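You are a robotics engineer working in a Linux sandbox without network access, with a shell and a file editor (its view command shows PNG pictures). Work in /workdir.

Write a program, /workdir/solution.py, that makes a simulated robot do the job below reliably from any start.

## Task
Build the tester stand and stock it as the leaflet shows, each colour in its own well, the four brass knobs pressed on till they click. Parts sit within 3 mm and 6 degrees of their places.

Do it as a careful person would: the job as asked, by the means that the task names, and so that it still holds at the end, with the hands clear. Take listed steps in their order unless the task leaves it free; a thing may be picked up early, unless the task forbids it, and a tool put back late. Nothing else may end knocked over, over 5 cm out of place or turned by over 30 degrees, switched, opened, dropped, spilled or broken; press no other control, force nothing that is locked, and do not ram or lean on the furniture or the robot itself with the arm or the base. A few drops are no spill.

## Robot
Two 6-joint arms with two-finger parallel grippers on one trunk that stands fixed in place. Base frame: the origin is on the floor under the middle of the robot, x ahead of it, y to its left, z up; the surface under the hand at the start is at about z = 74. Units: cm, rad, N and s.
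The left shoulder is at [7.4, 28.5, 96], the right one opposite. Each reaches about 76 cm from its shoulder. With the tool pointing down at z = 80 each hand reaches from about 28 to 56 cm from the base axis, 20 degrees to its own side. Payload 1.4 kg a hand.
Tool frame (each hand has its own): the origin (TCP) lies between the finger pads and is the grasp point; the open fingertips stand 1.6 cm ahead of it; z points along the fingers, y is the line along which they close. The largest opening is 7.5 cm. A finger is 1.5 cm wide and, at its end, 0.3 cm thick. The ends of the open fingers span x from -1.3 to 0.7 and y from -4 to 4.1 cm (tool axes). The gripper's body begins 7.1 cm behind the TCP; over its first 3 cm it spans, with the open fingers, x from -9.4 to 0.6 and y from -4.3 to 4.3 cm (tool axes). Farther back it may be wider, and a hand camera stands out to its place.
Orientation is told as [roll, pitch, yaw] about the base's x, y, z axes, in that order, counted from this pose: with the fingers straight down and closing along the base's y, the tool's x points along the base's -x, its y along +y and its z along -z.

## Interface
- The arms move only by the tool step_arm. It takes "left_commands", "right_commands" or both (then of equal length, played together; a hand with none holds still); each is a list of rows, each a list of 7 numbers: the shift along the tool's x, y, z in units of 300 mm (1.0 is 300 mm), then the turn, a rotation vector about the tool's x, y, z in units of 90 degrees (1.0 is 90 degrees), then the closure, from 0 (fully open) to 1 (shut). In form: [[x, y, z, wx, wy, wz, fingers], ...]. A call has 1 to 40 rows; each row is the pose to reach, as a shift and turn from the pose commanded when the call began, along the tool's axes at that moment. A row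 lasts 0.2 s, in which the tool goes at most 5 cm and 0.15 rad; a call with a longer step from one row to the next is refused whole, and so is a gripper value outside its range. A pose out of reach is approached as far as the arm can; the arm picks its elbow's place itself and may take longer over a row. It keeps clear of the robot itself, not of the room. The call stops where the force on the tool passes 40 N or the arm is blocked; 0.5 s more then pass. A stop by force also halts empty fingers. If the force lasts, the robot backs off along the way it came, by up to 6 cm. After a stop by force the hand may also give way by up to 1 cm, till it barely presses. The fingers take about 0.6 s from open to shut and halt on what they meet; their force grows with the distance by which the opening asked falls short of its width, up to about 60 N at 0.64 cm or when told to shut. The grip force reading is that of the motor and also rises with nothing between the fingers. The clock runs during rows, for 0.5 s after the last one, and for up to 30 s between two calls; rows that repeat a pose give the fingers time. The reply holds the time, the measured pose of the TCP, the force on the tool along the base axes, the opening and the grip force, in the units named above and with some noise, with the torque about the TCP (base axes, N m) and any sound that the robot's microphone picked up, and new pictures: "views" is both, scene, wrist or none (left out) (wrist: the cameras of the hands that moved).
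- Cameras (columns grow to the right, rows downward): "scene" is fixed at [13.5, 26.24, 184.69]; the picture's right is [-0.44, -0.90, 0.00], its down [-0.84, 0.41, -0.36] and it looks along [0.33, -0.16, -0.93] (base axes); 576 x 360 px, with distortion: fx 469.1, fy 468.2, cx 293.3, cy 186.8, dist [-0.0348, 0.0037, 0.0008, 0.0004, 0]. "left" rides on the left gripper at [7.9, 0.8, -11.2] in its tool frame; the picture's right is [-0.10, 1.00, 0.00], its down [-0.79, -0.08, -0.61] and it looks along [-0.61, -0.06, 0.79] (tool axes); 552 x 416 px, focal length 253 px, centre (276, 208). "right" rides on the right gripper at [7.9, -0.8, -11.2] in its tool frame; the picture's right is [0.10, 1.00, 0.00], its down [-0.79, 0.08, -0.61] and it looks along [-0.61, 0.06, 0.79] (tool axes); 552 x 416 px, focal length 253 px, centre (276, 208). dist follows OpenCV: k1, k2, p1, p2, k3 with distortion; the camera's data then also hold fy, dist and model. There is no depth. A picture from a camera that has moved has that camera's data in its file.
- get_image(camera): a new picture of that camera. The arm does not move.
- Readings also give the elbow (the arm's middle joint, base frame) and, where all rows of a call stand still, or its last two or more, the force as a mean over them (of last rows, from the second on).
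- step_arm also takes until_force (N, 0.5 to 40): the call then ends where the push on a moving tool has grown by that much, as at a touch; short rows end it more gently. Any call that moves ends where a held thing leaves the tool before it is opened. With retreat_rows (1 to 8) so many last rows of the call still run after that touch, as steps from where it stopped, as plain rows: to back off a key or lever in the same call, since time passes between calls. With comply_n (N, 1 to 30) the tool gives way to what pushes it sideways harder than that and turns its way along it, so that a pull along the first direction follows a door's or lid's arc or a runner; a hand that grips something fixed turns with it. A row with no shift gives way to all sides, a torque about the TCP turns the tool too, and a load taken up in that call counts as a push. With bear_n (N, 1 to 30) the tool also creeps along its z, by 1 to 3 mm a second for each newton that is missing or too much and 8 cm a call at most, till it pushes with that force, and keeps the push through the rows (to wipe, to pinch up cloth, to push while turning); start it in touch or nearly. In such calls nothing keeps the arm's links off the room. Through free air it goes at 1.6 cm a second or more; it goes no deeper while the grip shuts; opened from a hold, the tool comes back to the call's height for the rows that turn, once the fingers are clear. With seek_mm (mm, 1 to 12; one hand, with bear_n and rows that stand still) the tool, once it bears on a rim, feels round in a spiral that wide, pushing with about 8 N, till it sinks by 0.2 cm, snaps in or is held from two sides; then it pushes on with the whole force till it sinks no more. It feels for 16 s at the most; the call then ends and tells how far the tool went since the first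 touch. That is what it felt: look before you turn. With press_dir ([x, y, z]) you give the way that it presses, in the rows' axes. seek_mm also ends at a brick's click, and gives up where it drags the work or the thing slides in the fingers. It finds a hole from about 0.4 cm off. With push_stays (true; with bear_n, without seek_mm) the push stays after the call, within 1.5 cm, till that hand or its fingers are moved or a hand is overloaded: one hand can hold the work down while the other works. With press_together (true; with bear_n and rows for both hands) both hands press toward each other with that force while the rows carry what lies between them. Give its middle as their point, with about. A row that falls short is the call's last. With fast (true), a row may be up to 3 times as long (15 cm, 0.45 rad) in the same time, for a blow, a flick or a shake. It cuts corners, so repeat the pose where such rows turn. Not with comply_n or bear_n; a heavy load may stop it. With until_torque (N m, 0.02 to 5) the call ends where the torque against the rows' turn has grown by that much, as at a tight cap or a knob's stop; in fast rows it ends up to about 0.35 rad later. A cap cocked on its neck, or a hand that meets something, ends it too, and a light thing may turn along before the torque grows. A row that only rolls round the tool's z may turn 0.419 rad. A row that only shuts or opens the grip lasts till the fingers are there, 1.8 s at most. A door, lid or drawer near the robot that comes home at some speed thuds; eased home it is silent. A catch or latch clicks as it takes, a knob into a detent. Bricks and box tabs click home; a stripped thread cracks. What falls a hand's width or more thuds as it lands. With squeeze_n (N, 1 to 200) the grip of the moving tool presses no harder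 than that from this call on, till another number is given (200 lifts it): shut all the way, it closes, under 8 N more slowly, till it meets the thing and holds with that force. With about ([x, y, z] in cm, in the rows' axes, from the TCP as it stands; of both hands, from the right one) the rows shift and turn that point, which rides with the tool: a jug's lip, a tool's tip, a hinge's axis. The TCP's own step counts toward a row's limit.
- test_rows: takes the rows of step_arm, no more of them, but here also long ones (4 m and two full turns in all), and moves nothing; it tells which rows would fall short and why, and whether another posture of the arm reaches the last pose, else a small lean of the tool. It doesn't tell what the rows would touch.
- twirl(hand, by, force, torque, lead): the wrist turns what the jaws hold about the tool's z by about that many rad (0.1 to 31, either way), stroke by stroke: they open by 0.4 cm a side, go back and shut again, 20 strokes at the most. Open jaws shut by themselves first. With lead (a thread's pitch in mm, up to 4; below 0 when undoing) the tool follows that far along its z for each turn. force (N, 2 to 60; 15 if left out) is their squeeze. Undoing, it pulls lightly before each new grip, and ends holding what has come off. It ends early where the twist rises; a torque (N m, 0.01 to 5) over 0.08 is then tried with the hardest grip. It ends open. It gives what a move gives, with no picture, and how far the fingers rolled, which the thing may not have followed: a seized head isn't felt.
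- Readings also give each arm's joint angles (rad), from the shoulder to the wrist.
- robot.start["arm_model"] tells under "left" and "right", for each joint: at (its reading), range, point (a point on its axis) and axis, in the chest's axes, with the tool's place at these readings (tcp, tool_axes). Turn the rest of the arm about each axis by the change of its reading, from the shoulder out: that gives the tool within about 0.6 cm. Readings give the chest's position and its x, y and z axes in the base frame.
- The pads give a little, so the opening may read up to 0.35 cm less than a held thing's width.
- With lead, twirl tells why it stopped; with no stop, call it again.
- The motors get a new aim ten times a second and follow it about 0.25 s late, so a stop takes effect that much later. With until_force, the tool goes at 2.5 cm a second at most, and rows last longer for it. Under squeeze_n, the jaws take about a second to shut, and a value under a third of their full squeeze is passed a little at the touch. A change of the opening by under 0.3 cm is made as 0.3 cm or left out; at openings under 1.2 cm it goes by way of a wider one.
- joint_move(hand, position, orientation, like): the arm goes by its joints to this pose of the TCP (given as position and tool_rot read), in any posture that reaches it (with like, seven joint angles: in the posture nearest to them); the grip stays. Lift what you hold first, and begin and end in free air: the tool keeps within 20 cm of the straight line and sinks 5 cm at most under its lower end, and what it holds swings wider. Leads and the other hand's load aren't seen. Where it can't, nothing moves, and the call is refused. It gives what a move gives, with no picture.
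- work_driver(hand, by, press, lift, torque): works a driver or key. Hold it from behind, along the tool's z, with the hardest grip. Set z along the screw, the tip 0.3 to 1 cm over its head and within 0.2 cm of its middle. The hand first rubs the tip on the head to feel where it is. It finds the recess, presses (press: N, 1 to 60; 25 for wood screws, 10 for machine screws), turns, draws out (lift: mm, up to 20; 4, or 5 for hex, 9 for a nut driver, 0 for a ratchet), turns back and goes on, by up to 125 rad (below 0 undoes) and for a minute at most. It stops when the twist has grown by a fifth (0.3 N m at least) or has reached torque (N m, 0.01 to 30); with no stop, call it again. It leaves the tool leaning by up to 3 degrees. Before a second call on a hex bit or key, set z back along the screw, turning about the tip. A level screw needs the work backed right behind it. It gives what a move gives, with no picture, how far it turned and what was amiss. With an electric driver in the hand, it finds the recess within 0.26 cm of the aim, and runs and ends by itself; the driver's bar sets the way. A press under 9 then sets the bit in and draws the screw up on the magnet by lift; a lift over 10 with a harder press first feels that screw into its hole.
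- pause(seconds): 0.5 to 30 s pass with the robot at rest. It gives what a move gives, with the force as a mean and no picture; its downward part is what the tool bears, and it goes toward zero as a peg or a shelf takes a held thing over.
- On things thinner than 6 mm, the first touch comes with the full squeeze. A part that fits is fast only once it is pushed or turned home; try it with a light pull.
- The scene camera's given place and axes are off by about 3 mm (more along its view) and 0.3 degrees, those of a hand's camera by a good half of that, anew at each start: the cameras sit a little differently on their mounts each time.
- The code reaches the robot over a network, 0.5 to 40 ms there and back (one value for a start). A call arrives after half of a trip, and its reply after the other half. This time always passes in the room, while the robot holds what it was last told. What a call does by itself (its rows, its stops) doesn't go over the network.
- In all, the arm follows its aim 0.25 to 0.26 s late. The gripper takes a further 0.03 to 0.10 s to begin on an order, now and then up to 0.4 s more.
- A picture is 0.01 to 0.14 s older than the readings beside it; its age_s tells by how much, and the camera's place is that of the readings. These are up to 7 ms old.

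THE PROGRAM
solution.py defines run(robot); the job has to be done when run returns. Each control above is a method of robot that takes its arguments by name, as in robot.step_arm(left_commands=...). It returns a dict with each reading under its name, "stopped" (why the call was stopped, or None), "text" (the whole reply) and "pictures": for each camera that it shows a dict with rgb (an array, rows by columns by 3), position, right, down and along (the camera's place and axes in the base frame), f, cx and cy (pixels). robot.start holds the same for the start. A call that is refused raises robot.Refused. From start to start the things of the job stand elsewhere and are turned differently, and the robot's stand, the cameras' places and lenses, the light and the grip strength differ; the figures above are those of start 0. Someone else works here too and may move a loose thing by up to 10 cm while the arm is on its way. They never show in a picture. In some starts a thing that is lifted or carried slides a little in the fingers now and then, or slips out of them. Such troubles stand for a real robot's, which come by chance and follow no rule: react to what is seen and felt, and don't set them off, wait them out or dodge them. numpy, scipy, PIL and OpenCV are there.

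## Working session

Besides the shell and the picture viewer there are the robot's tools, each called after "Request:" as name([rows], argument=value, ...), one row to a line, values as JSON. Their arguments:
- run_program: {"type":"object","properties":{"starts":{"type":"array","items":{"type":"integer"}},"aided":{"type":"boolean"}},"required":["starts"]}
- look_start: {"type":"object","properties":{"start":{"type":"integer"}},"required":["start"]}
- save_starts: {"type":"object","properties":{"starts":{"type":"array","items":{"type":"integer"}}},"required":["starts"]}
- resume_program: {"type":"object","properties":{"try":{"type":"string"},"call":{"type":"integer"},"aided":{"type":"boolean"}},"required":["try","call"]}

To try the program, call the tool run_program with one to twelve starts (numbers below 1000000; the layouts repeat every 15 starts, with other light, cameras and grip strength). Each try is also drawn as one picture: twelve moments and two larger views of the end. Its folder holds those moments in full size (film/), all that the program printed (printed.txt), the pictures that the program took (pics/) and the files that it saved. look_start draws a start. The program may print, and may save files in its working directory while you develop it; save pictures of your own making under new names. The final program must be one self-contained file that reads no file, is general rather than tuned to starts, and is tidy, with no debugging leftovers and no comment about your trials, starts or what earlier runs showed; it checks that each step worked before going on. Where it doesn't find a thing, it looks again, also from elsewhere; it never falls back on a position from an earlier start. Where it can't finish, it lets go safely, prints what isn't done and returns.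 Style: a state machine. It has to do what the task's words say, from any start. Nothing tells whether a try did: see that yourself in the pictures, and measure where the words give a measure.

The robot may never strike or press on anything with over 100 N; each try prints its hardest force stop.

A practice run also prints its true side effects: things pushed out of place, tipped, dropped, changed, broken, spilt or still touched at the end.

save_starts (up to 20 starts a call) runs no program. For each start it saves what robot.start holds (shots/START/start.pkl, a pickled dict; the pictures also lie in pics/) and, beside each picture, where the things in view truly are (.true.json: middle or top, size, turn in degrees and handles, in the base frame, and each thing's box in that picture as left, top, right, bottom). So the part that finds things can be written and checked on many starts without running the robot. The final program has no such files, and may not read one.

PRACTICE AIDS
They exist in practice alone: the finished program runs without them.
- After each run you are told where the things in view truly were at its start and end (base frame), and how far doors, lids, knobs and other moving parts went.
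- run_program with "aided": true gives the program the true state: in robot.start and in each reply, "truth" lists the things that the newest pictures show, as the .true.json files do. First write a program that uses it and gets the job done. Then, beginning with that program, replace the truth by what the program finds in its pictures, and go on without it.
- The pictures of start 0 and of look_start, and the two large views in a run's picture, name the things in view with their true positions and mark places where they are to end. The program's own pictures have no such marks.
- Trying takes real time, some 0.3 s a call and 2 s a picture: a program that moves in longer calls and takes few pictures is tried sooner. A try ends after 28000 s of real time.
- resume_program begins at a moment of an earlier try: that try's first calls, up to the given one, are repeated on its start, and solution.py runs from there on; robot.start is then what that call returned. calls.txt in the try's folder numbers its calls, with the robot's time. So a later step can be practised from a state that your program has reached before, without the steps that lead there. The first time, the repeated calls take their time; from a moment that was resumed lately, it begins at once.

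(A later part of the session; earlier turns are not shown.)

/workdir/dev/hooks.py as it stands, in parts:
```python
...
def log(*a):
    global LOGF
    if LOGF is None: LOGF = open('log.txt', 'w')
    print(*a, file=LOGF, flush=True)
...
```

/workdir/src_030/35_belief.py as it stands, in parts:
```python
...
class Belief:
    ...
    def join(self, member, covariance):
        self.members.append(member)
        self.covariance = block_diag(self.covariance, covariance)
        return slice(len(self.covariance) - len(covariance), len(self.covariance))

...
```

```bash
cd /workdir && cat > dev/mis.py <<'EOF'
# mis.py RUN : accepted mishap fits of needed things
import re,glob,sys
import numpy as np
for f in sorted(glob.glob(f'/workdir/runs/{sys.argv[1]}*/log.txt')):
    st=''
    for l in open(f):
        if l.startswith('=='): st=' '.join(l.split()[3:6])[:22]
        if 'pic c' not in l: continue
        fits=re.findall(r'(?:: |; )(!?)(\??)([a-z][a-z ]*?) ([\d.]+)/(\d+)/([\d.]+)(?: \[([^\]]*)\])?',l)
        for i,a in enumerate(fits):
            if a[0]=='' and a[1]=='' and a[6] and i and fits[i-1][2]==a[2] and fits[i-1][0]=='!':
                x=np.array(a[6].split(),float); u=next(b for b in fits if b[2]==a[2] and b[0]=='!')
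                if np.abs(x[:3]).max()>2 or np.abs(x[3:]).max()>3: print(f.split('/')[-2][9:],l.split(':')[0].strip()[4:],st,'|',a[2],'/'.join(u[3:6]),'->','/'.join(a[3:6]),x)
EOF
python3 dev/mis.py 030 | cut -c1-150
```

```text
15 c199 r RELEASE knob (16) | knob 0.66/38/1.4 -> 0.97/38/1.8 [ 1.  -0.9  4.4  2.2 -0.2 -0. ]
15 c254 r ALIGN knob (14) | knob 0.53/17/0.6 -> 0.85/20/1.1 [-0.8 -0.4 -0.6 -2.1  3.6  0. ]
15 c269 r RELEASE knob (14) | knob 0.66/38/0.7 -> 0.87/38/1.2 [ 1.   1.5  2.3  1.8 -0.2  0. ]
16 c97 l PICK side panel | side pa 0.60/104/2.3 -> 0.96/115/2.5 [  0.4   0.5 -14.8   0.3  -0.7   0.1]
16 c124 r INSERT side panel | side pa 0.48/126/0.5 -> 0.89/117/1.4 [ 9.5  1.1 -3.1  0.6 -6.4 -0.1]
16 c157 r CARRY side panel | side pa 0.68/109/0.8 -> 0.88/109/1.1 [ 1.   2.2 -1.   0.9 -1.1 -0.7]
17 c148 l ALIGN slotted shelf | slotted 0.31/220/1.3 -> 0.89/226/1.2 [-0.1 -0.  -6.6  0.   0.2 -0.3]
18 c587 l CARRY red tester | red tes 0.49/80/1.7 -> 0.84/91/1.1 [-0.8 -0.4 -5.4 -0.1 -0.1 -0. ]
18 c761 r CARRY jar (1) | jar 0.45/71/1.4 -> 0.86/72/1.9 [-0.2  0.8 -3.6  0.1 -1.  -6. ]
20 c122 r CARRY plain shelf | plain s 0.83/157/5.6 -> 0.92/156/0.8 [-0.   0.2 -3.3  0.2 -0.2 -0.2]
20 c380 l RELEASE name board | name bo 0.67/117/3.8 -> 0.84/118/2.5 [ 4.1 -2.1 -0.1  1.   4.3  3. ]
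20 c393 l PICK name board | name bo 0.48/94/1.3 -> 0.99/94/1.1 [-2.3 -0.8 -1.8  1.2  0.4 -1.6]
20 c397 l PICK name board | name bo 0.48/92/0.5 -> 0.99/93/1.5 [-3.2 -1.9 -0.9  0.2  0.1 -2.1]
20 c416 l RELEASE name board | name bo 0.82/87/4.7 -> 1.00/89/2.1 [ 2.4 -1.2 -1.   1.7  4.7  2.1]
24 c317 l PICK name board | name bo 0.76/59/0.5 -> 0.98/59/1.8 [ 0.8 14.  -3.7  8.4 -0.6 -0.2]
24 c321 l CARRY name board | name bo 0.73/59/0.9 -> 0.92/59/1.5 [ -1.  -12.3   2.8  -7.7   0.6   0.3]
26 c237 l CARRY knob (15) | side pa 0.65/52/0.5 -> 0.84/51/1.1 [ 0.8 -1.   0.6  0.  -0.6  3.1]
26 c372 r SEARCH name board | base 0.88/821/4.9 -> 0.89/821/3.6 [-14.8 -12.   -0.9  -0.3  -0.2 -11.7]
27 c130 r CARRY plain shelf | plain s 0.71/155/5.7 -> 0.88/155/1.0 [ 0.2 -0.2 -3.4  0.4 -0.1 -0. ]
27 c167 l CARRY slotted shelf | slotted 0.63/148/2.8 -> 0.92/154/2.5 [-0.1  1.2 -4.8  5.  -0.3  0.2]
27 c436 r CARRY name board | name bo 0.35/99/1.7 -> 0.97/110/1.5 [ 0.6  0.3 -7.3  0.   0.4  0.2]
28 c306 r ALIGN knob (13) | side pa 0.53/38/0.4 -> 0.79/38/1.1 [-1.  -0.3  2.6 -0.2 -0.4 -0.1]
29 c229 r INSERT knob (16) | side pa 0.67/39/0.7 -> 0.88/40/1.1 [ 2.1 -0.4 -0.9 -1.9  0.1 -0.1]
29 c235 r RELEASE knob (16) | knob 0.58/38/1.6 -> 0.97/38/1.4 [ 1.4 -1.3  2.9 -2.   0.8  0. ]
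```

```bash
cd /workdir && wc -l src/*.py && cat src/90_job.py
```

```text
  111 src/10_geom.py
   71 src/20_kin.py
   95 src/30_shapes.py
   74 src/32_parts.py
  173 src/35_belief.py
  269 src/40_vision.py
  205 src/50_plan.py
  170 src/55_scene.py
  157 src/57_steps.py
  301 src/60_arm.py
  414 src/90_job.py
 2040 total


# ---------------------------------------------------------------- the job

VIEWS = [(29, 30, 101, 0, 12), (42, 30, 98, 0, 28), (34, 10, 98, -15, 20), (30, 42, 100, 25, 25), (24, 14, 102, -40, 8)]
PARKS = [VIEWS[0], VIEWS[3], (22, 52, 102, 50, 20)]
GRASP_LEEWAY = np.r_[0.2, 0.13, 0.16, rad([1.5, 3.0, 1.5])]
WATCH_ANGLES = [(80, 35), (60, 22), (95, 24)]
HOVER, MOST_MISHAPS, REGRASP_EVERY, MOST_SHOVES = 0.7, 10, 4, 6


class State(Enum):
    SURVEY = auto()
    CALIBRATE = auto()
    READ_LEAFLET = auto()
    PLAN = auto()
    SHOVE = auto()
    PICK = auto()
    CARRY = auto()
    ALIGN = auto()
    INSERT = auto()
    PRESS = auto()
    RELEASE = auto()
    RECOVER = auto()
    SEARCH = auto()
    GIVE_UP = auto()
    INSPECT = auto()
    FINISH = auto()
    DONE = auto()


def view_joints(arm, view):
    x, y, z, yaw, pitch = view
    return arm.joints_for(tool_pose((x, MIRROR[arm.side] * y, z), MIRROR[arm.side] * rad(yaw), rad(pitch)))


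def seat_leeway(thing):
    """How exactly a thing has to be lined up with its seat, as a twist about the middle of its underside."""
    x, y, _ = thing.shape.high
    return np.r_[0.07, 0.07, 0.02, np.minimum([0.12 / y, 0.12 / x], rad(1.5)), rad(10) if thing.grip.round else min(0.05 / max(x, y), rad(2))]


class Job:
    """A state machine: each state is the method of the same name, which returns the next state."""

    def __init__(self, robot):
        self.belief = Belief()
        self.body, self.scene = Body(robot, self.belief), Scene(self.belief)
        self.arms, self.state = self.body.arms, State.SURVEY
        self.asked, self.steps = [], []
        self.step = self.grasp = self.shoving = self.origin = self.spin = self.trouble = None
        self.mishaps = self.shoves = self.inspections = 0

    def run(self):
        while self.state is not State.DONE:
            try:
                self.state = getattr(self, self.state.name.lower())()
            except Trouble as trouble:
                self.trouble, self.mishaps = trouble, self.mishaps + 1
                self.state = State.RECOVER if self.mishaps <= MOST_MISHAPS else State.GIVE_UP

    # ---- helpers

    @property
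    def arm(self):
        return self.grasp.arm

    def look(self, arms, *needed):
        """Each needed thing has to be seen or, if it is hidden, held or resting on something that is seen."""
        pictures = self.body.pictures(*arms)
        verdicts = [self.scene.study(picture, needed) for picture in pictures]
        for thing in needed:
            own, roots = ([verdict.get(t) for verdict in verdicts] for t in (thing, thing.root))
            if not any(own) and (False in own or not any(roots) and thing.carrier not in self.arms):
                raise Trouble(f"the {thing.name} isn't to be seen")
        return pictures

    def look_for(self, thing):
        """Looks at where a thing should be, from several sides if need be; True if it is there."""
        for bearing, slope in ((0, 50), (35, 42), (-35, 42)):
            middle = apply(thing.pose, [thing.shape.middle])
            arm = self.body.left if middle[0, 1] > bearing / 5 else self.body.right
            with suppress(Trouble):
                if self.view(arm, middle, rad(bearing), slope, 28, thing):
                    return True
        return False

    def travel(self, arm, goal):
        """Takes an arm to the goal, after parking the other one if it is in the way."""
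        way = np.linspace(arm.q, goal, 10)[1:]
        if arm.gap_to_other(way, arm.other.q).min() > 1.5:
            with suppress(NoWay):
                return arm.travel(goal, self.scene.known())
        posts = [view_joints(arm.other, view) for view in PARKS]
        arm.other.travel(max(posts, key=lambda post: min(arm.gap_to_other(way, post).min(), 5)), self.scene.known())
        return arm.travel(goal, self.scene.known())

    def view(self, arm, points, bearing, slope, distance, *needed):
        """Takes a picture of the points from about the given side; None if the arm can't get there."""
        goal = viewpoint(arm, points, bearing, slope, distance, self.scene.known())
        if goal is None:
            return None
        arm.set_opening(7.5)
        try:
            self.travel(arm, goal)
        except NoWay:
            return None
        return self.look([arm], *needed)[0]

    def entry(self, offset=(0, 0, 0)):
        """The held thing's pose as it is about to go into its seat."""
        return self.step.seat.pose @ frame(p=offset + self.step.seat.depth * UP) @ self.spin

    def post_watcher(self):
        """Puts the idle hand, if it can get there, where its camera sees the seat from another side than the working one."""
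        step, watcher = self.step, self.arm.other
        hold = step.seat.pose @ self.spin @ inv(step.thing.place)
        x, y, _ = step.thing.shape.high
        points = apply(step.seat.pose, lattice((-x, x), (-y, y), step.seat.depth + 0.3))
        bearing = yaw_of(hold[:3, :3] @ TOOL_DOWN)
        aside, slope = WATCH_ANGLES[self.mishaps % len(WATCH_ANGLES)]
        bearing = max(bearing + rad(aside), -0.3) if watcher.side == "right" else min(bearing - rad(aside), 0.3)
        if abs(bearing) > rad(100):
            bearing = 0.0
        planned = self.arm.joints_for(np.array([backed(hold, step.thing.grip.stand_off), hold]))
        goal = viewpoint(watcher, points, bearing, slope, 23, self.scene.known(), planned)
        if goal is not None and sweep(watcher, watcher.q, goal) > 1:
            watcher.set_opening(7.5)
            with suppress(NoWay):
                watcher.travel(goal, self.scene.known())

    def take_hold(self):
        arm, thing, hold = self.arm, self.grasp.thing, self.grasp.holds[0]
        planned, pinch = thing.pose, frame(p=PINCH)
        arm.set_opening(thing.grip.opening)
        self.travel(arm, arm.joints_for(backed(planned @ hold, thing.grip.stand_off)))
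        self.look([arm], thing)
        if norm((thing.pose - planned)[:3, 3]) > 2.0:
            raise Trouble(f"the {thing.name} has been moved")
        if np.isinf(awkwardness(arm, (thing.pose @ hold)[None], 0, thing.grip, self.scene.known(without=[thing]))[0]):
            raise Trouble(f"no room to grasp the {thing.name}")
        arm.straight(backed(thing.pose @ hold, 0.4), pace=0.9)
        for _ in range(2):
            arm.aim(pinch, thing.pose @ hold @ pinch, GRASP_LEEWAY)
            self.look([arm], thing)
            if arm.miss(pinch, thing.pose @ hold @ pinch, GRASP_LEEWAY, 0) < 2:
                break
        arm.shut(thing.grip.squeeze)
        if not arm.holds(thing):
            raise Trouble(f"the fingers didn't close on the {thing.name}")

    def load_height(self):
        """How high the lowest corner of the held thing is over the mouth of its seat."""
        thing, seat = self.step.thing, self.step.seat
        x, y, _ = thing.shape.high
        return apply(thing.pose, lattice((-x, x), (-y, y), 0))[:, 2].min() - seat.pose[2, 3] - seat.depth

    def put_back(self):
        """Makes it the next step to return the held thing to where it was taken from."""
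        self.step = Step(self.step.thing, self.origin, interim=True)
        self.steps.insert(0, self.step)

    def let_go(self):
        arm, grip = self.arm, self.grasp.thing.grip
        arm.load = None
        arm.rest()
        arm.set_opening(grip.opening)
        arm.rest(3)
        arm.withdraw(grip.stand_off)

    def step_done(self):
        if not self.steps.pop(0).interim:
            self.mishaps = self.shoves = 0
        return State.PLAN

    # ---- states

    def survey(self):
        for view in VIEWS:
            arms = [arm for arm in self.arms if arm.clearance(view_joints(arm, view)[None], self.scene.known())[0] > 2.5]
            for arm in arms:
                arm.set_opening(7.5)
                self.travel(arm, view_joints(arm, view))
            for picture in self.look(arms):
                for thing in self.scene.missing():
                    self.scene.find(picture, thing)
            if not self.scene.missing() and view is not VIEWS[0]:
                return State.PLAN if self.asked else State.CALIBRATE
        raise Trouble("can't find the " + ", ".join(thing.name for thing in self.scene.missing()))

    def calibrate(self):
        """Views known things from very different postures, which tells how far each arm is off its readings."""
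        scene = self.scene
        for arm, outer in zip(self.arms, (scene.rack, scene.tray)):
            for thing, bearing, slope in ((outer, 10, 20), (scene.base, -10, 68), (scene.base, -50, 30)):
                self.view(arm, apply(thing.pose, [(-3, 6 * MIRROR[arm.side], 3)]), rad(bearing) * MIRROR[arm.side], slope, 26)
            self.travel(arm, view_joints(arm, VIEWS[0]))
        return State.READ_LEAFLET

    def read_leaflet(self):
        scene = self.scene
        for distance, slope in ((22, 25), (25, 35), (21, 15), (30, 30)):
            dots = apply(scene.leaflet.pose @ shift(-0.2), [*PLAN_DOTS, BLANK_PAPER])
            picture = self.view(self.body.right if dots[0, 1] < 0 else self.body.left, dots, yaw_of(scene.easel.pose), slope, distance)
            testers = picture and (scene.read_plan(picture) or scene.find(picture, scene.easel) and scene.read_plan(picture))
            if testers:
                self.asked = leaflet_steps(scene, testers)
                self.steps, self.mishaps = list(self.asked), 0
                return State.PLAN
        raise Trouble("can't read the leaflet")

    def plan(self):
        arms, scene = self.arms, self.scene
        self.step = self.grasp = None
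        may_shove = self.shoves < MOST_SHOVES
        if may_shove and len(scene.group(scene.rack)) == 1 and astray(scene.rack, scene.rack.pose):
            self.shoving = shove_back(arms, scene, scene.rack) or clearing_shove(arms, scene)
            if self.shoving:
                return State.SHOVE
        if not self.steps:
            return State.INSPECT
        step = self.step = self.steps[0]
        if step.seated():
            return self.step_done()
        grasp = grasp_for(arms, scene, step)
        if grasp.cost > EASY_ENOUGH and step.stopover:
            self.steps.insert(0, Step(step.thing, step.stopover, interim=True))
            step.stopover = None
            return State.PLAN
        if grasp.cost > EASY_ENOUGH and may_shove:
            self.shoving = helpful_shove(arms, scene, step, grasp.cost) or np.isinf(grasp.cost) and clearing_shove(arms, scene)
            if self.shoving:
                return State.SHOVE
        if np.isinf(grasp.cost):
            raise Trouble(f"the {step.thing.name} is out of reach")
        self.grasp = grasp
        return State.PICK

    def shove(self):
        self.grasp, thing = self.shoving.grasp, self.shoving.thing
        self.shoves += 1
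        self.take_hold()
        arm, start, thing.shoved = self.arm, thing.pose, True
        hold = inv(start) @ arm.pose
        length = sweep(arm, arm.q, arm.joints_for(self.shoving.pose @ hold))
        try:
            arm.drag(slide(start, self.shoving.pose, np.r_[np.linspace(0, 1, int(length / 1.5) + 3)[1:], 1, 1]) @ hold)
        finally:
            thing.put(None, on_table(arm.pose @ inv(hold)), sliding(0.6, 3))
        self.let_go()
        self.look([arm], thing)
        return State.PLAN

    def pick(self):
        self.take_hold()
        arm, thing = self.arm, self.step.thing
        lift = self.step.sites[0][1]
        self.origin = thing.seat or Seat(None, thing.pose)
        thing.pinched_by(arm, self.grasp.holds[0])
        arm.load, self.body.clicked = thing, False
        arm.straight(shift(z=lift + 0.5) @ arm.pose, pace=0.4, rest=1)
        self.look([arm], thing)
        return State.CARRY

    def carry(self):
        arm, thing, seat = self.arm, self.step.thing, self.step.seat
        holds = seat.pose @ thing.grip.spins @ inv(thing.place)
        costs = awkwardness(arm, holds, seat.depth + LIFT, thing.grip, self.scene.known())
        if costs.min() > self.grasp.cost + 6 and not self.step.interim:
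            self.mishaps += 1
            self.put_back()
            return State.CARRY
        self.spin = thing.grip.spins[costs.argmin()]
        self.travel(arm, arm.joints_for(backed(self.entry(seat.way_in) @ inv(thing.place), 4.0)))
        self.post_watcher()
        planned = seat.pose
        self.look(self.arms, thing, *seat.guides)
        if norm((seat.pose - planned)[:3, 3]) > 1.5:
            raise Trouble(f"the place for the {thing.name} has been moved")
        arm.straight(self.entry(seat.way_in + HOVER * UP) @ inv(thing.place), pace=0.8, rest=1)
        if seat.way_in.any():
            arm.straight(self.entry(0.15 * seat.way_in + HOVER * UP) @ inv(thing.place))
        return State.ALIGN

    def align(self):
        arm, thing = self.arm, self.step.thing
        leeway = seat_leeway(thing) * (1 if self.step.seat.depth else 2.5)
        for good_enough in (1.3, 1.5, 1.8, 2.1, 2.5, 3.0):
            arm.aim(thing.place, self.entry(), leeway, HOVER)
            self.look(self.arms, thing, *self.step.seat.guides)
            if arm.miss(thing.place, self.entry(), leeway, HOVER) < good_enough:
                return State.INSERT
            if self.load_height() < -0.1:
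                break
        raise Trouble(f"can't line up the {thing.name}")

    def insert(self):
        arm, step, thing = self.arm, self.step, self.step.thing
        landing, _ = arm.nearest(thing.place, self.entry(), seat_leeway(thing), [1])
        arm.sink(landing, step.seat.depth)
        arm.rest()
        thing.loosen(thing.slip(0.08, 1.5))
        self.look(self.arms, thing, *step.seat.guides)
        if step.seat.depth and step.error()[0] > 0.15 + 0.35 * step.seat.depth + 0.2 * step.clicks:
            thing.loosen(thing.slip(0.15, 3))
            raise Trouble(f"the {thing.name} didn't go in")
        return State.PRESS if step.clicks else State.RELEASE

    def press(self):
        arm, point = self.arm, self.step.thing.pose[:3, 3]
        goal = arm.joints_for(shift(z=-0.3) @ arm.pose)
        for force in range(6, 28, 2):
            arm.push(goal, force, point)
            if self.body.clicked:
                arm.push(goal, 3, point)
                return State.RELEASE
        raise Trouble("the knob didn't click")

    def release(self):
        step, thing = self.step, self.step.thing
        if step.seat.carrier:
            thing.hand_over(step.seat.carrier)
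            thing.loosen(spreads(0.1, 1.0))
        else:
            thing.put(None, on_table(thing.pose), sliding(0.5, 2))
        thing.seat = step.seat.carrier and step.seat
        self.let_go()
        self.look(self.arms, thing, *step.seat.guides)
        if not (step.clicks or step.interim or step.seated()):
            raise Trouble(f"the {thing.name} isn't seated")
        return self.step_done()

    def recover(self):
        """Gets the hand clear. A load that is still held is tried again or, now and then, put back to be grasped anew."""
        if self.grasp:
            arm, thing = self.arm, self.grasp.thing
            if arm.load and self.step.clicks and self.body.clicked:
                return State.RELEASE
            if arm.load and arm.holds(thing):
                arm.rest()
                with suppress(NoWay):
                    arm.straight(shift(z=np.clip(1.2 - self.load_height(), 0.5, 3.5)) @ arm.pose, pace=0.4)
                if self.mishaps % REGRASP_EVERY == 0 and not self.step.interim:
                    self.put_back()
                self.look(self.arms, thing)
                return State.CARRY
            if arm.load:
                thing.forget()
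                self.steps = [step for step in self.steps if not step.interim]
            if arm.closure == 1 or arm.clearance(arm.q[None], self.scene.known())[0] < 1:
                self.let_go()
        self.grasp = None
        return State.SEARCH if self.step else State.SURVEY

    def search(self):
        """Looks for the step's thing and its seat; what isn't where it should be is sought all over the table."""
        wanted = [self.step.thing, *self.step.seat.guides]
        for thing in dict.fromkeys([t.root for t in wanted] + wanted):
            if thing.known and not self.look_for(thing):
                thing.forget()
        return State.SURVEY if self.scene.missing() else State.PLAN

    def give_up(self):
        """Drops the step and, if they rest on it, the later ones. A load is put back or, failing that, set down where it is."""
        print(f"Giving up: {self.trouble}.")
        scene, step = self.scene, self.step
        self.mishaps = self.shoves = 0
        if step is None:
            return State.FINISH
        vital = step.thing in scene.structure
        self.steps = [other for other in self.steps if other.thing is not step.thing and other.thing.known and not vital]
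        if self.grasp and self.arm.load:
            if not step.interim:
                self.put_back()
                return State.CARRY
            with suppress(Trouble):
                self.arm.set_down()
            step.thing.put(None, step.thing.pose, sliding(1, 5))
            self.let_go()
        return State.PLAN if scene.base.known and scene.rack.known else State.FINISH

    def inspect(self):
        """Looks the stand over from both sides. A loose part that has left its seat is placed once more."""
        scene, self.inspections = self.scene, self.inspections + 1
        loose = [step for step in self.asked if step.thing.seat is step.seat and not step.clicks and step.thing not in scene.structure]
        seen = set()
        for arm in self.arms:
            side = MIRROR[arm.side]
            picture = self.view(arm, apply(scene.base.pose, [(0, 5 * side, 10)]), yaw_of(scene.base.pose) - side * rad(25), 30, 32)
            verdicts = scene.study(picture, [step.thing for step in loose]) if picture else {}
            seen |= {step for step in loose if verdicts.get(step.thing) is not False}
        for step in loose:
            if step not in seen and not self.look_for(step.thing):
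                step.thing.forget()
        if self.inspections < 2:
            self.steps = [step for step in loose if not step.seated()]
        if not self.steps:
            return State.FINISH
        return State.SURVEY if scene.missing() else State.PLAN

    def finish(self):
        for arm in self.arms:
            with suppress(Trouble):
                arm.set_opening(7.5)
                self.travel(arm, view_joints(arm, VIEWS[0]))
        undone = [f"the {step.thing.name}" for step in self.asked if not step.seated()] if self.asked else ["the whole stand"]
        if self.scene.rack.known and astray(self.scene.rack, self.scene.rack.pose, 1.15):
            undone.append("putting back the rack")
        print("Not done: " + ", ".join(undone) + "." if undone else "The stand is built and stocked.")
        return State.DONE


def run(robot):
    Job(robot).run()
```

```bash
cd /workdir && cat src/55_scene.py src/57_steps.py
```

```text
# ---------------------------------------------------------------- the things on the table

INKS = {"green": (0.25, 0.43, 0.25), "orange": (0.7, 0.42, 0.25), "blue": (0.19, 0.27, 0.52),
        "pink": (0.72, 0.46, 0.55), "purple": (0.29, 0.2, 0.4), "red": (0.52, 0.19, 0.19)}
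SEATED = spreads((0.05, 0.05, 0.03), (0.3, 0.3, 0.4))


def sliding(distance, degrees):
    return spreads((distance, distance, 0), (0, 0, degrees))


def on_table(pose):
    return flat(*pose[:2, 3], yaw_of(pose))


class Seat:
    """A place on a carrier (None for the table), and how deep a thing goes into it."""

    way_in = np.zeros(3)

    def __init__(self, carrier, place, depth=0.0):
        self.carrier, self.place, self.depth = carrier, place, depth

    @property
    def pose(self):
        return self.place if self.carrier is None else self.carrier.pose @ self.place

    @property
    def guides(self):
        """The things that have to be seen to know where the seat is."""
        return [self.carrier] if self.carrier else []


class ShelfSeat(Seat):
    """A pair of pins, wherever the panels stand in their slots. The shelf comes in from the front, clear of the step behind."""

    way_in = np.array([-1.3, 0, 0])

    def __init__(self, base, panels, pin, hole_x):
        self.carrier, self.panels, self.pin, self.hole_x, self.depth = base, panels, pin, hole_x, PIN

    @property
    def place(self):
        right, left = (apply(panel.place, (self.pin[0], 0, self.pin[1])) for panel in self.panels)
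        across = left - right
        return frame(rot_z(np.arctan2(-across[0], across[1])), (left + right) / 2) @ shift(-self.hole_x)

    @property
    def guides(self):
        return self.panels


class Scene:
    def __init__(self, belief):
        self.belief, self.things = belief, []
        self.base = self.add("base", BASE, BASE_GRIP)
        self.rack = self.add("rack", RACK, RACK_GRIP)
        self.panels = [self.add("side panel", PANEL, PANEL_GRIP, Seat(self.rack, shift(0, y, 0.6), 1.4)) for y in POCKET_YS]
        self.board = self.add("name board", BOARD, BOARD_GRIP, Seat(self.rack, shift(-1.5, 4.2, 0.4), 1.6))
        self.upper = self.add("slotted shelf", SLOTTED_SHELF, SLOTTED_GRIP)
        self.lower = self.add("plain shelf", PLAIN_SHELF, PLAIN_GRIP)
        self.tray = self.add("tray", TRAY)
        self.knobs = [self.add("knob", KNOB, KNOB_GRIP, Seat(self.tray, shift(-2.2, y, TRAY_TOP), 0.6)) for y in TRAY_YS]
        self.holders = [self.add("blotter holder", HOLDER, HOLDER_GRIP, Seat(self.tray, shift(2.2, y, 0.6), PEG)) for y in TRAY_YS]
        self.easel = self.add("easel", EASEL)
        self.leaflet = self.add("leaflet", LEAFLET).put(self.easel, shift(z=0.55) @ frame(rot_y(rad(30))), spreads(0, 0))
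        self.testers = {colour: self.add(f"{colour} tester", tester_bottle(colour), TESTER_GRIP) for colour in INKS}
        self.jar = self.add("jar", JAR, JAR_GRIP)
        self.structure = [*self.panels, self.lower, self.upper]

    def add(self, name, shape, grip=None, seat=None):
        thing = Thing(self.belief, name, shape, grip)
        self.things.append(thing)
        if seat:
            thing.put(seat.carrier, seat.place, SEATED).seat = seat
        return thing

    def group(self, first, without=()):
        """A thing and all that rests on it."""
        return [first] + [t for part in self.things if part.carrier is first and part not in without for t in self.group(part, without)]

    def known(self, without=()):
        return [t for t in self.things if t.known and t not in without]

    def roots(self):
        return [t for t in self.things if t.carrier is None]

    def missing(self):
        return [t for t in self.roots() if not t.known]

    def room_around(self, thing, poses):
        """The gap between the thing, were it at each of the poses, and all that doesn't rest on it."""
        low, high = thing.shape.low, thing.shape.high
        points = apply(poses, lattice(*(np.linspace(a, b, int((b - a) / 2) + 3) for a, b in zip(low[:2], high[:2])), 0.7))
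        return clearance(points, np.zeros(points.shape[1]), self.known(without=self.group(thing)))

    def find(self, picture, thing):
        """Searches the picture for a thing standing anywhere on the table; True if it is there."""
        before = thing.carrier, thing.place
        small = thing.shape.high[1] < 3
        step, yaws = (0.5, 0) if small else (1.0, rad(np.arange(-48, 49, 6)))
        places = flat(*grid(np.arange(21, 68 if small else 80, step), np.arange(-62, 58, step), yaws))
        thing.put(None, flat(0, 0), spreads(0, 0))
        best, best_merit = None, 0
        for place in likely_places(picture, self.group(thing), places):
            thing.place = place
            if self.room_around(thing, place[None])[0] < -0.65:
                continue
            fit = Fit(picture, self.group(thing), self.known(), sliding(0.6 * step, 3)).run()
            tint = fit.tint() or 0
            merit = (fit.share + tint - thing.shape.crisp - 0.45) * fit.count
            if fit.count > 0.2 * len(fit.edges) + 30 and fit.share > thing.shape.crisp and tint > 0.35 and merit > best_merit:
                best, best_merit = (place, fit), merit
        if best is None:
            thing.put(*before, sliding(0.5, 2))
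            return False
        thing.place = best[0]
        best[1].accept(sliding(4, 15))
        thing.seat, thing.home = None, thing.home if thing.shoved else thing.pose
        return True

    def slacks(self, thing):
        """How far the thing may have gone unnoticed: as a rule, and after each kind of mishap."""
        if thing.carrier is None:
            return sliding(0.02, 0.08), sliding(0.6, 3)
        if isinstance(thing.carrier, Thing):
            return spreads(0.005, 0.02), spreads(0.25, 2.5)
        return thing.slip(0.02, 0.2), spreads((0.04, 0.04, 0.6), 0.5), thing.slip(0.08, 5)

    def observe(self, picture, group, needed):
        """Fits a group to the picture: True if it is there, False if it plainly isn't, None if that can't be told."""
        crisp = group[0].shape.crisp
        usual, *mishaps = (Fit(picture, group, self.known(), slack) for slack in self.slacks(group[0]))
        if usual.count < (min(20, len(group[0].shape.edges) / 4) if needed else 40):
            return None
        best = usual.run()
        doubt = 0.85 if isinstance(group[0].carrier, Limb) else crisp - (0.07 if needed else 0.2)
        if usual.surprise > 4.5 or usual.share < doubt:
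            mishap = max((fit.run() for fit in mishaps), key=lambda fit: fit.share - 0.02 * fit.surprise)
            if usual.surprise > 4.5 or mishap.share > max(usual.share + 0.12 + 3 / max(usual.count, 1), crisp - 0.07):
                best = mishap
        if best.surprise < 4.5 and best.share > crisp - (0.18 if needed and best is usual else 0.07):
            best.accept()
            return True
        return False if best.share < crisp - 0.25 or (best.tint() or 1) < 0.15 else None

    def study(self, picture, needed=()):
        """Corrects the camera and all things in sight, the needed ones each by itself. Returns the verdict on each."""
        roots = [t for t in self.roots() if t.known]
        parts = [t for t in needed if t.carrier is not None]
        verdicts = {}
        for thing in roots + parts:
            verdicts[thing] = self.observe(picture, self.group(thing, parts), thing in needed)
            if verdicts[thing] is False and thing.carrier is None:
                verdicts[thing] = self.find(picture, thing)
        return verdicts

    def read_plan(self, picture):
        """The testers in the order of the leaflet's plan, or None unless its colours are plain to see."""
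        fit = Fit(picture, [self.leaflet], self.known(), spreads(0.1, 0.3)).run()
        dots = np.array([*PLAN_DOTS, BLANK_PAPER])
        pixels = picture.pixels(apply(fit.relative, dots[:, None] + lattice(0, (-0.08, 0, 0.08), (-0.08, 0, 0.08))))
        if not picture.shows(pixels).all() or not fit.unhidden(dots, fit.solids).all():
            return None
        colours = picture.colour[picture.index(pixels)].mean(1)
        misses = norm(chroma(colours[:-1] / colours[-1])[:, None] - chroma(np.array(list(INKS.values()))), axis=2)
        rows, order = linear_sum_assignment(misses ** 2)
        return [self.testers[list(INKS)[i]] for i in order] if misses[rows, order].max() < 0.13 else None


# ---------------------------------------------------------------- the steps, and making them possible

LIFT, EASY_ENOUGH, SHOVE_COST = 1.0, 3.0, 2.0
MAY_STAY_CM, MAY_STAY_TURN = 4.2, rad(26)


class Step:
    """Putting one thing into its seat. With a stopover it may change hands there; an interim step only parks it."""

    def __init__(self, thing, seat, stopover=None, clicks=False, interim=False):
        self.thing, self.seat, self.stopover, self.clicks, self.interim = thing, seat, stopover, clicks, interim

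    @property
    def sites(self):
        depth = self.thing.seat.depth if self.thing.seat else 0.0
        return [(self.thing.pose, depth + LIFT), (self.seat.pose, self.seat.depth + LIFT)]

    def error(self):
        """How far the thing is from its seat, in cm and degrees; a round thing may face any way."""
        off = inv(self.seat.pose) @ self.thing.pose
        return norm(off[:3, 3]), np.degrees(tilt_of(off) if self.thing.grip.round else norm(rotvec(off[:3, :3])))

    def seated(self):
        if not (self.thing.known and self.seat.carrier.known):
            return False
        distance, degrees = self.error()
        return distance < 0.35 + 0.15 * self.clicks and degrees < 5.5


def leaflet_steps(scene, testers):
    base, (right, left) = scene.base, scene.panels
    left_slot, right_slot = (Seat(base, shift(SLOT_X, y, BASE_TOP - PANEL_DEPTH), PANEL_DEPTH) for y in SIDE_YS)
    pins = [Seat(panel, shift(x, 0, z + SHELF_TOP), PIN - SHELF_TOP) for x, z in PINS[::-1] for panel in (left, right)]
    wells = [Seat(shelf, shift(x, y, SHELF_TOP - WELL_DEPTH), WELL_DEPTH)
             for shelf, x in ((scene.upper, UPPER_WELL_X), (scene.lower, 0)) for y in WELL_YS]
    holes = [Seat(base, shift(FRONT_ROW_X, y, BASE_TOP - PEG), PEG) for y in HOLDER_YS]
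    return [Step(right, right_slot, stopover=left_slot), Step(left, left_slot),
            Step(scene.lower, ShelfSeat(base, scene.panels, PINS[0], 0)),
            Step(scene.upper, ShelfSeat(base, scene.panels, PINS[1], UPPER_HOLE_X)),
            *(Step(knob, pin, clicks=True) for knob, pin in zip(scene.knobs, pins)),
            Step(scene.board, Seat(scene.upper, shift(BOARD_SLOT_X, 0, SHELF_TOP - BOARD_DEPTH), BOARD_DEPTH)),
            *map(Step, testers, wells), *map(Step, scene.holders, holes),
            Step(scene.jar, Seat(base, shift(FRONT_ROW_X, JAR_Y, BASE_TOP - JAR_DEPTH), JAR_DEPTH))]


def grasp_for(arms, scene, step):
    return best_grasp(arms, step.thing, [(*site, scene.known(without=[step.thing])) for site in step.sites])


def astray(thing, poses, share=1.0):
    """Whether the thing would be too far from where it was found to be left there."""
    off = inv(thing.home) @ poses
    return (norm(off[..., :2, 3], axis=-1) > share * MAY_STAY_CM) | (np.abs(yaw_of(off)) > share * MAY_STAY_TURN)


def slide(start, end, shares):
    """Poses on the table between two others."""
    shares = np.asarray(shares)[..., None]
    turn = wrap(yaw_of(end) - yaw_of(start))
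    return frame(rot_z(yaw_of(start) + shares[..., 0] * turn), start[..., :3, 3] * (1 - shares) + end[..., :3, 3] * shares)


class Shove:
    """Sliding something over the table to a new pose."""

    def __init__(self, arms, scene, thing, pose):
        self.thing, self.pose = thing, pose
        sites = [(thing.pose, 0.4, scene.known(without=[thing])), (pose, 0.4, scene.known(without=scene.group(thing)))]
        self.grasp = best_grasp(arms, thing, sites)


def crowding(scene, poses):
    """A cost for the base at each pose: the finished stand would be in the way of a hand that has yet to pull the rack."""
    rack = scene.rack
    if len(scene.group(rack)) == 1 and not astray(rack, rack.pose):
        return np.zeros(len(poses))
    hold = rack.pose @ tool_pose((-2, np.mean(POCKET_YS), RACK_TOP), 0, rad(42))
    pulls = (0, 0 if rack.shoved else -3)
    centres = apply(inv(poses), np.vstack([apply(shift(x) @ hold, BODY_SPHERES[:, :3]) for x in pulls]))
    gaps = STAND.distance(centres.reshape(-1, 3)).reshape(len(poses), len(pulls), -1) - BODY_SPHERES[:, 3]
    return 3 * np.clip(1 - gaps.min((1, 2)) / 2.0, 0, 2)


def shove_choices(arms, scene, thing):
    """Poses to which a thing on the table might be slid, the present one first, and the cost of each."""
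    if thing.grip is None or thing.grip.round:
        return thing.pose[None], np.zeros(1)
    dx, dy, turn = grid((0, 2, -2, -3.8, -6.5, -10), (0, -1.5, 1.5, -3.5, 3.5, 6.5), (0, -6, 6, -14, 14, -24, 24, -38, 38))
    poses = flat(thing.pose[0, 3] + dx, thing.pose[1, 3] + dy, yaw_of(thing.pose) + rad(turn))
    room = np.minimum(*(scene.room_around(thing, slide(thing.pose, poses, np.full(len(poses), share))) for share in (0.5, 1)))
    costs = SHOVE_COST + np.hypot(dx, dy) / 8 + np.abs(turn) / (20 if thing is scene.base else 50)
    if thing in (scene.base, scene.rack):
        costs += (4 if thing is scene.base else 1.5) * SHOVE_COST * astray(thing, poses)
    if thing is scene.base:
        costs += crowding(scene, poses)
    holds, others = thing.grip.poses, scene.known(without=[thing])
    costs += np.min([awkwardness(arm, thing.pose @ holds, 0.4, thing.grip, others)
                     + awkwardness(arm, poses[:, None] @ holds, 0.4, thing.grip) for arm in arms], (0, 2))
    costs[0] = 0
    free = (room >= min(1.5, room[0])) & np.isfinite(costs)
    return poses[free], costs[free]


def helpful_shove(arms, scene, step, present_cost):
    """A shove of the part, of what it stands in or of the base that makes the step worth the while; or None."""
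    def cost_with(places):
        before = [root.place for root in roots]
        for root, place in zip(roots, places):
            root.place = place
        cost = grasp_for(arms, scene, step).cost
        for root, place in zip(roots, before):
            root.place = place
        return cost

    grip, ends = step.thing.grip, (step.thing.root, step.seat.carrier.root)
    roots = list(dict.fromkeys(ends))
    choices = [shove_choices(arms, scene, root) for root in roots]
    holds = grip.spins[::4, None] @ grip.poses
    tables = [[price[:, None] + sum(awkwardness(arm, (poses @ inv(root.pose) @ pose)[:, None, None] @ holds, lift, grip).min(1)
                                    for end, (pose, lift) in zip(ends, step.sites) if end is root)
               for root, (poses, price) in zip(roots, choices)] for arm in arms]
    for _ in range(60):
        totals = np.array([grip.costs + sum(table.min(0) for table in own) for own in tables])
        arm, hold = np.unravel_index(totals.argmin(), totals.shape)
        picks = [table[:, hold].argmin() for table in tables[arm]]
        if not totals[arm, hold] < present_cost:
            break
        if not any(picks):
            tables[arm][0][0, hold] = np.inf
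            continue
        which = np.flatnonzero(picks)[0]
        shove = Shove(arms, scene, roots[which], choices[which][0][picks[which]])
        if shove.grasp.cost < 6 and cost_with([poses[pick] for (poses, _), pick in zip(choices, picks)]) < min(present_cost - SHOVE_COST, 8):
            return shove
        for own in tables:
            own[which][picks[which]] = np.inf
    return None


def clearing_shove(arms, scene):
    """A shove of the base that makes room for a hand at the rack; or None."""
    poses, costs = shove_choices(arms, scene, scene.base)
    crowded = crowding(scene, poses)
    for i in sorted(np.flatnonzero(crowded < crowded[0] - 1), key=costs.__getitem__)[:20]:
        shove = Shove(arms, scene, scene.base, poses[i])
        if shove.grasp.cost < 6:
            return shove
    return None


def shove_back(arms, scene, thing):
    """The easiest shove that takes a thing back near to where it was found; or None."""
    shoves = [Shove(arms, scene, thing, pose) for pose in slide(thing.pose, thing.home, np.linspace(0.2, 1, 9))
              if not astray(thing, pose, 0.8) and scene.room_around(thing, pose[None])[0] > 0.3]
    return min((shove for shove in shoves if np.isfinite(shove.grasp.cost)), key=lambda shove: shove.grasp.cost, default=None)
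```

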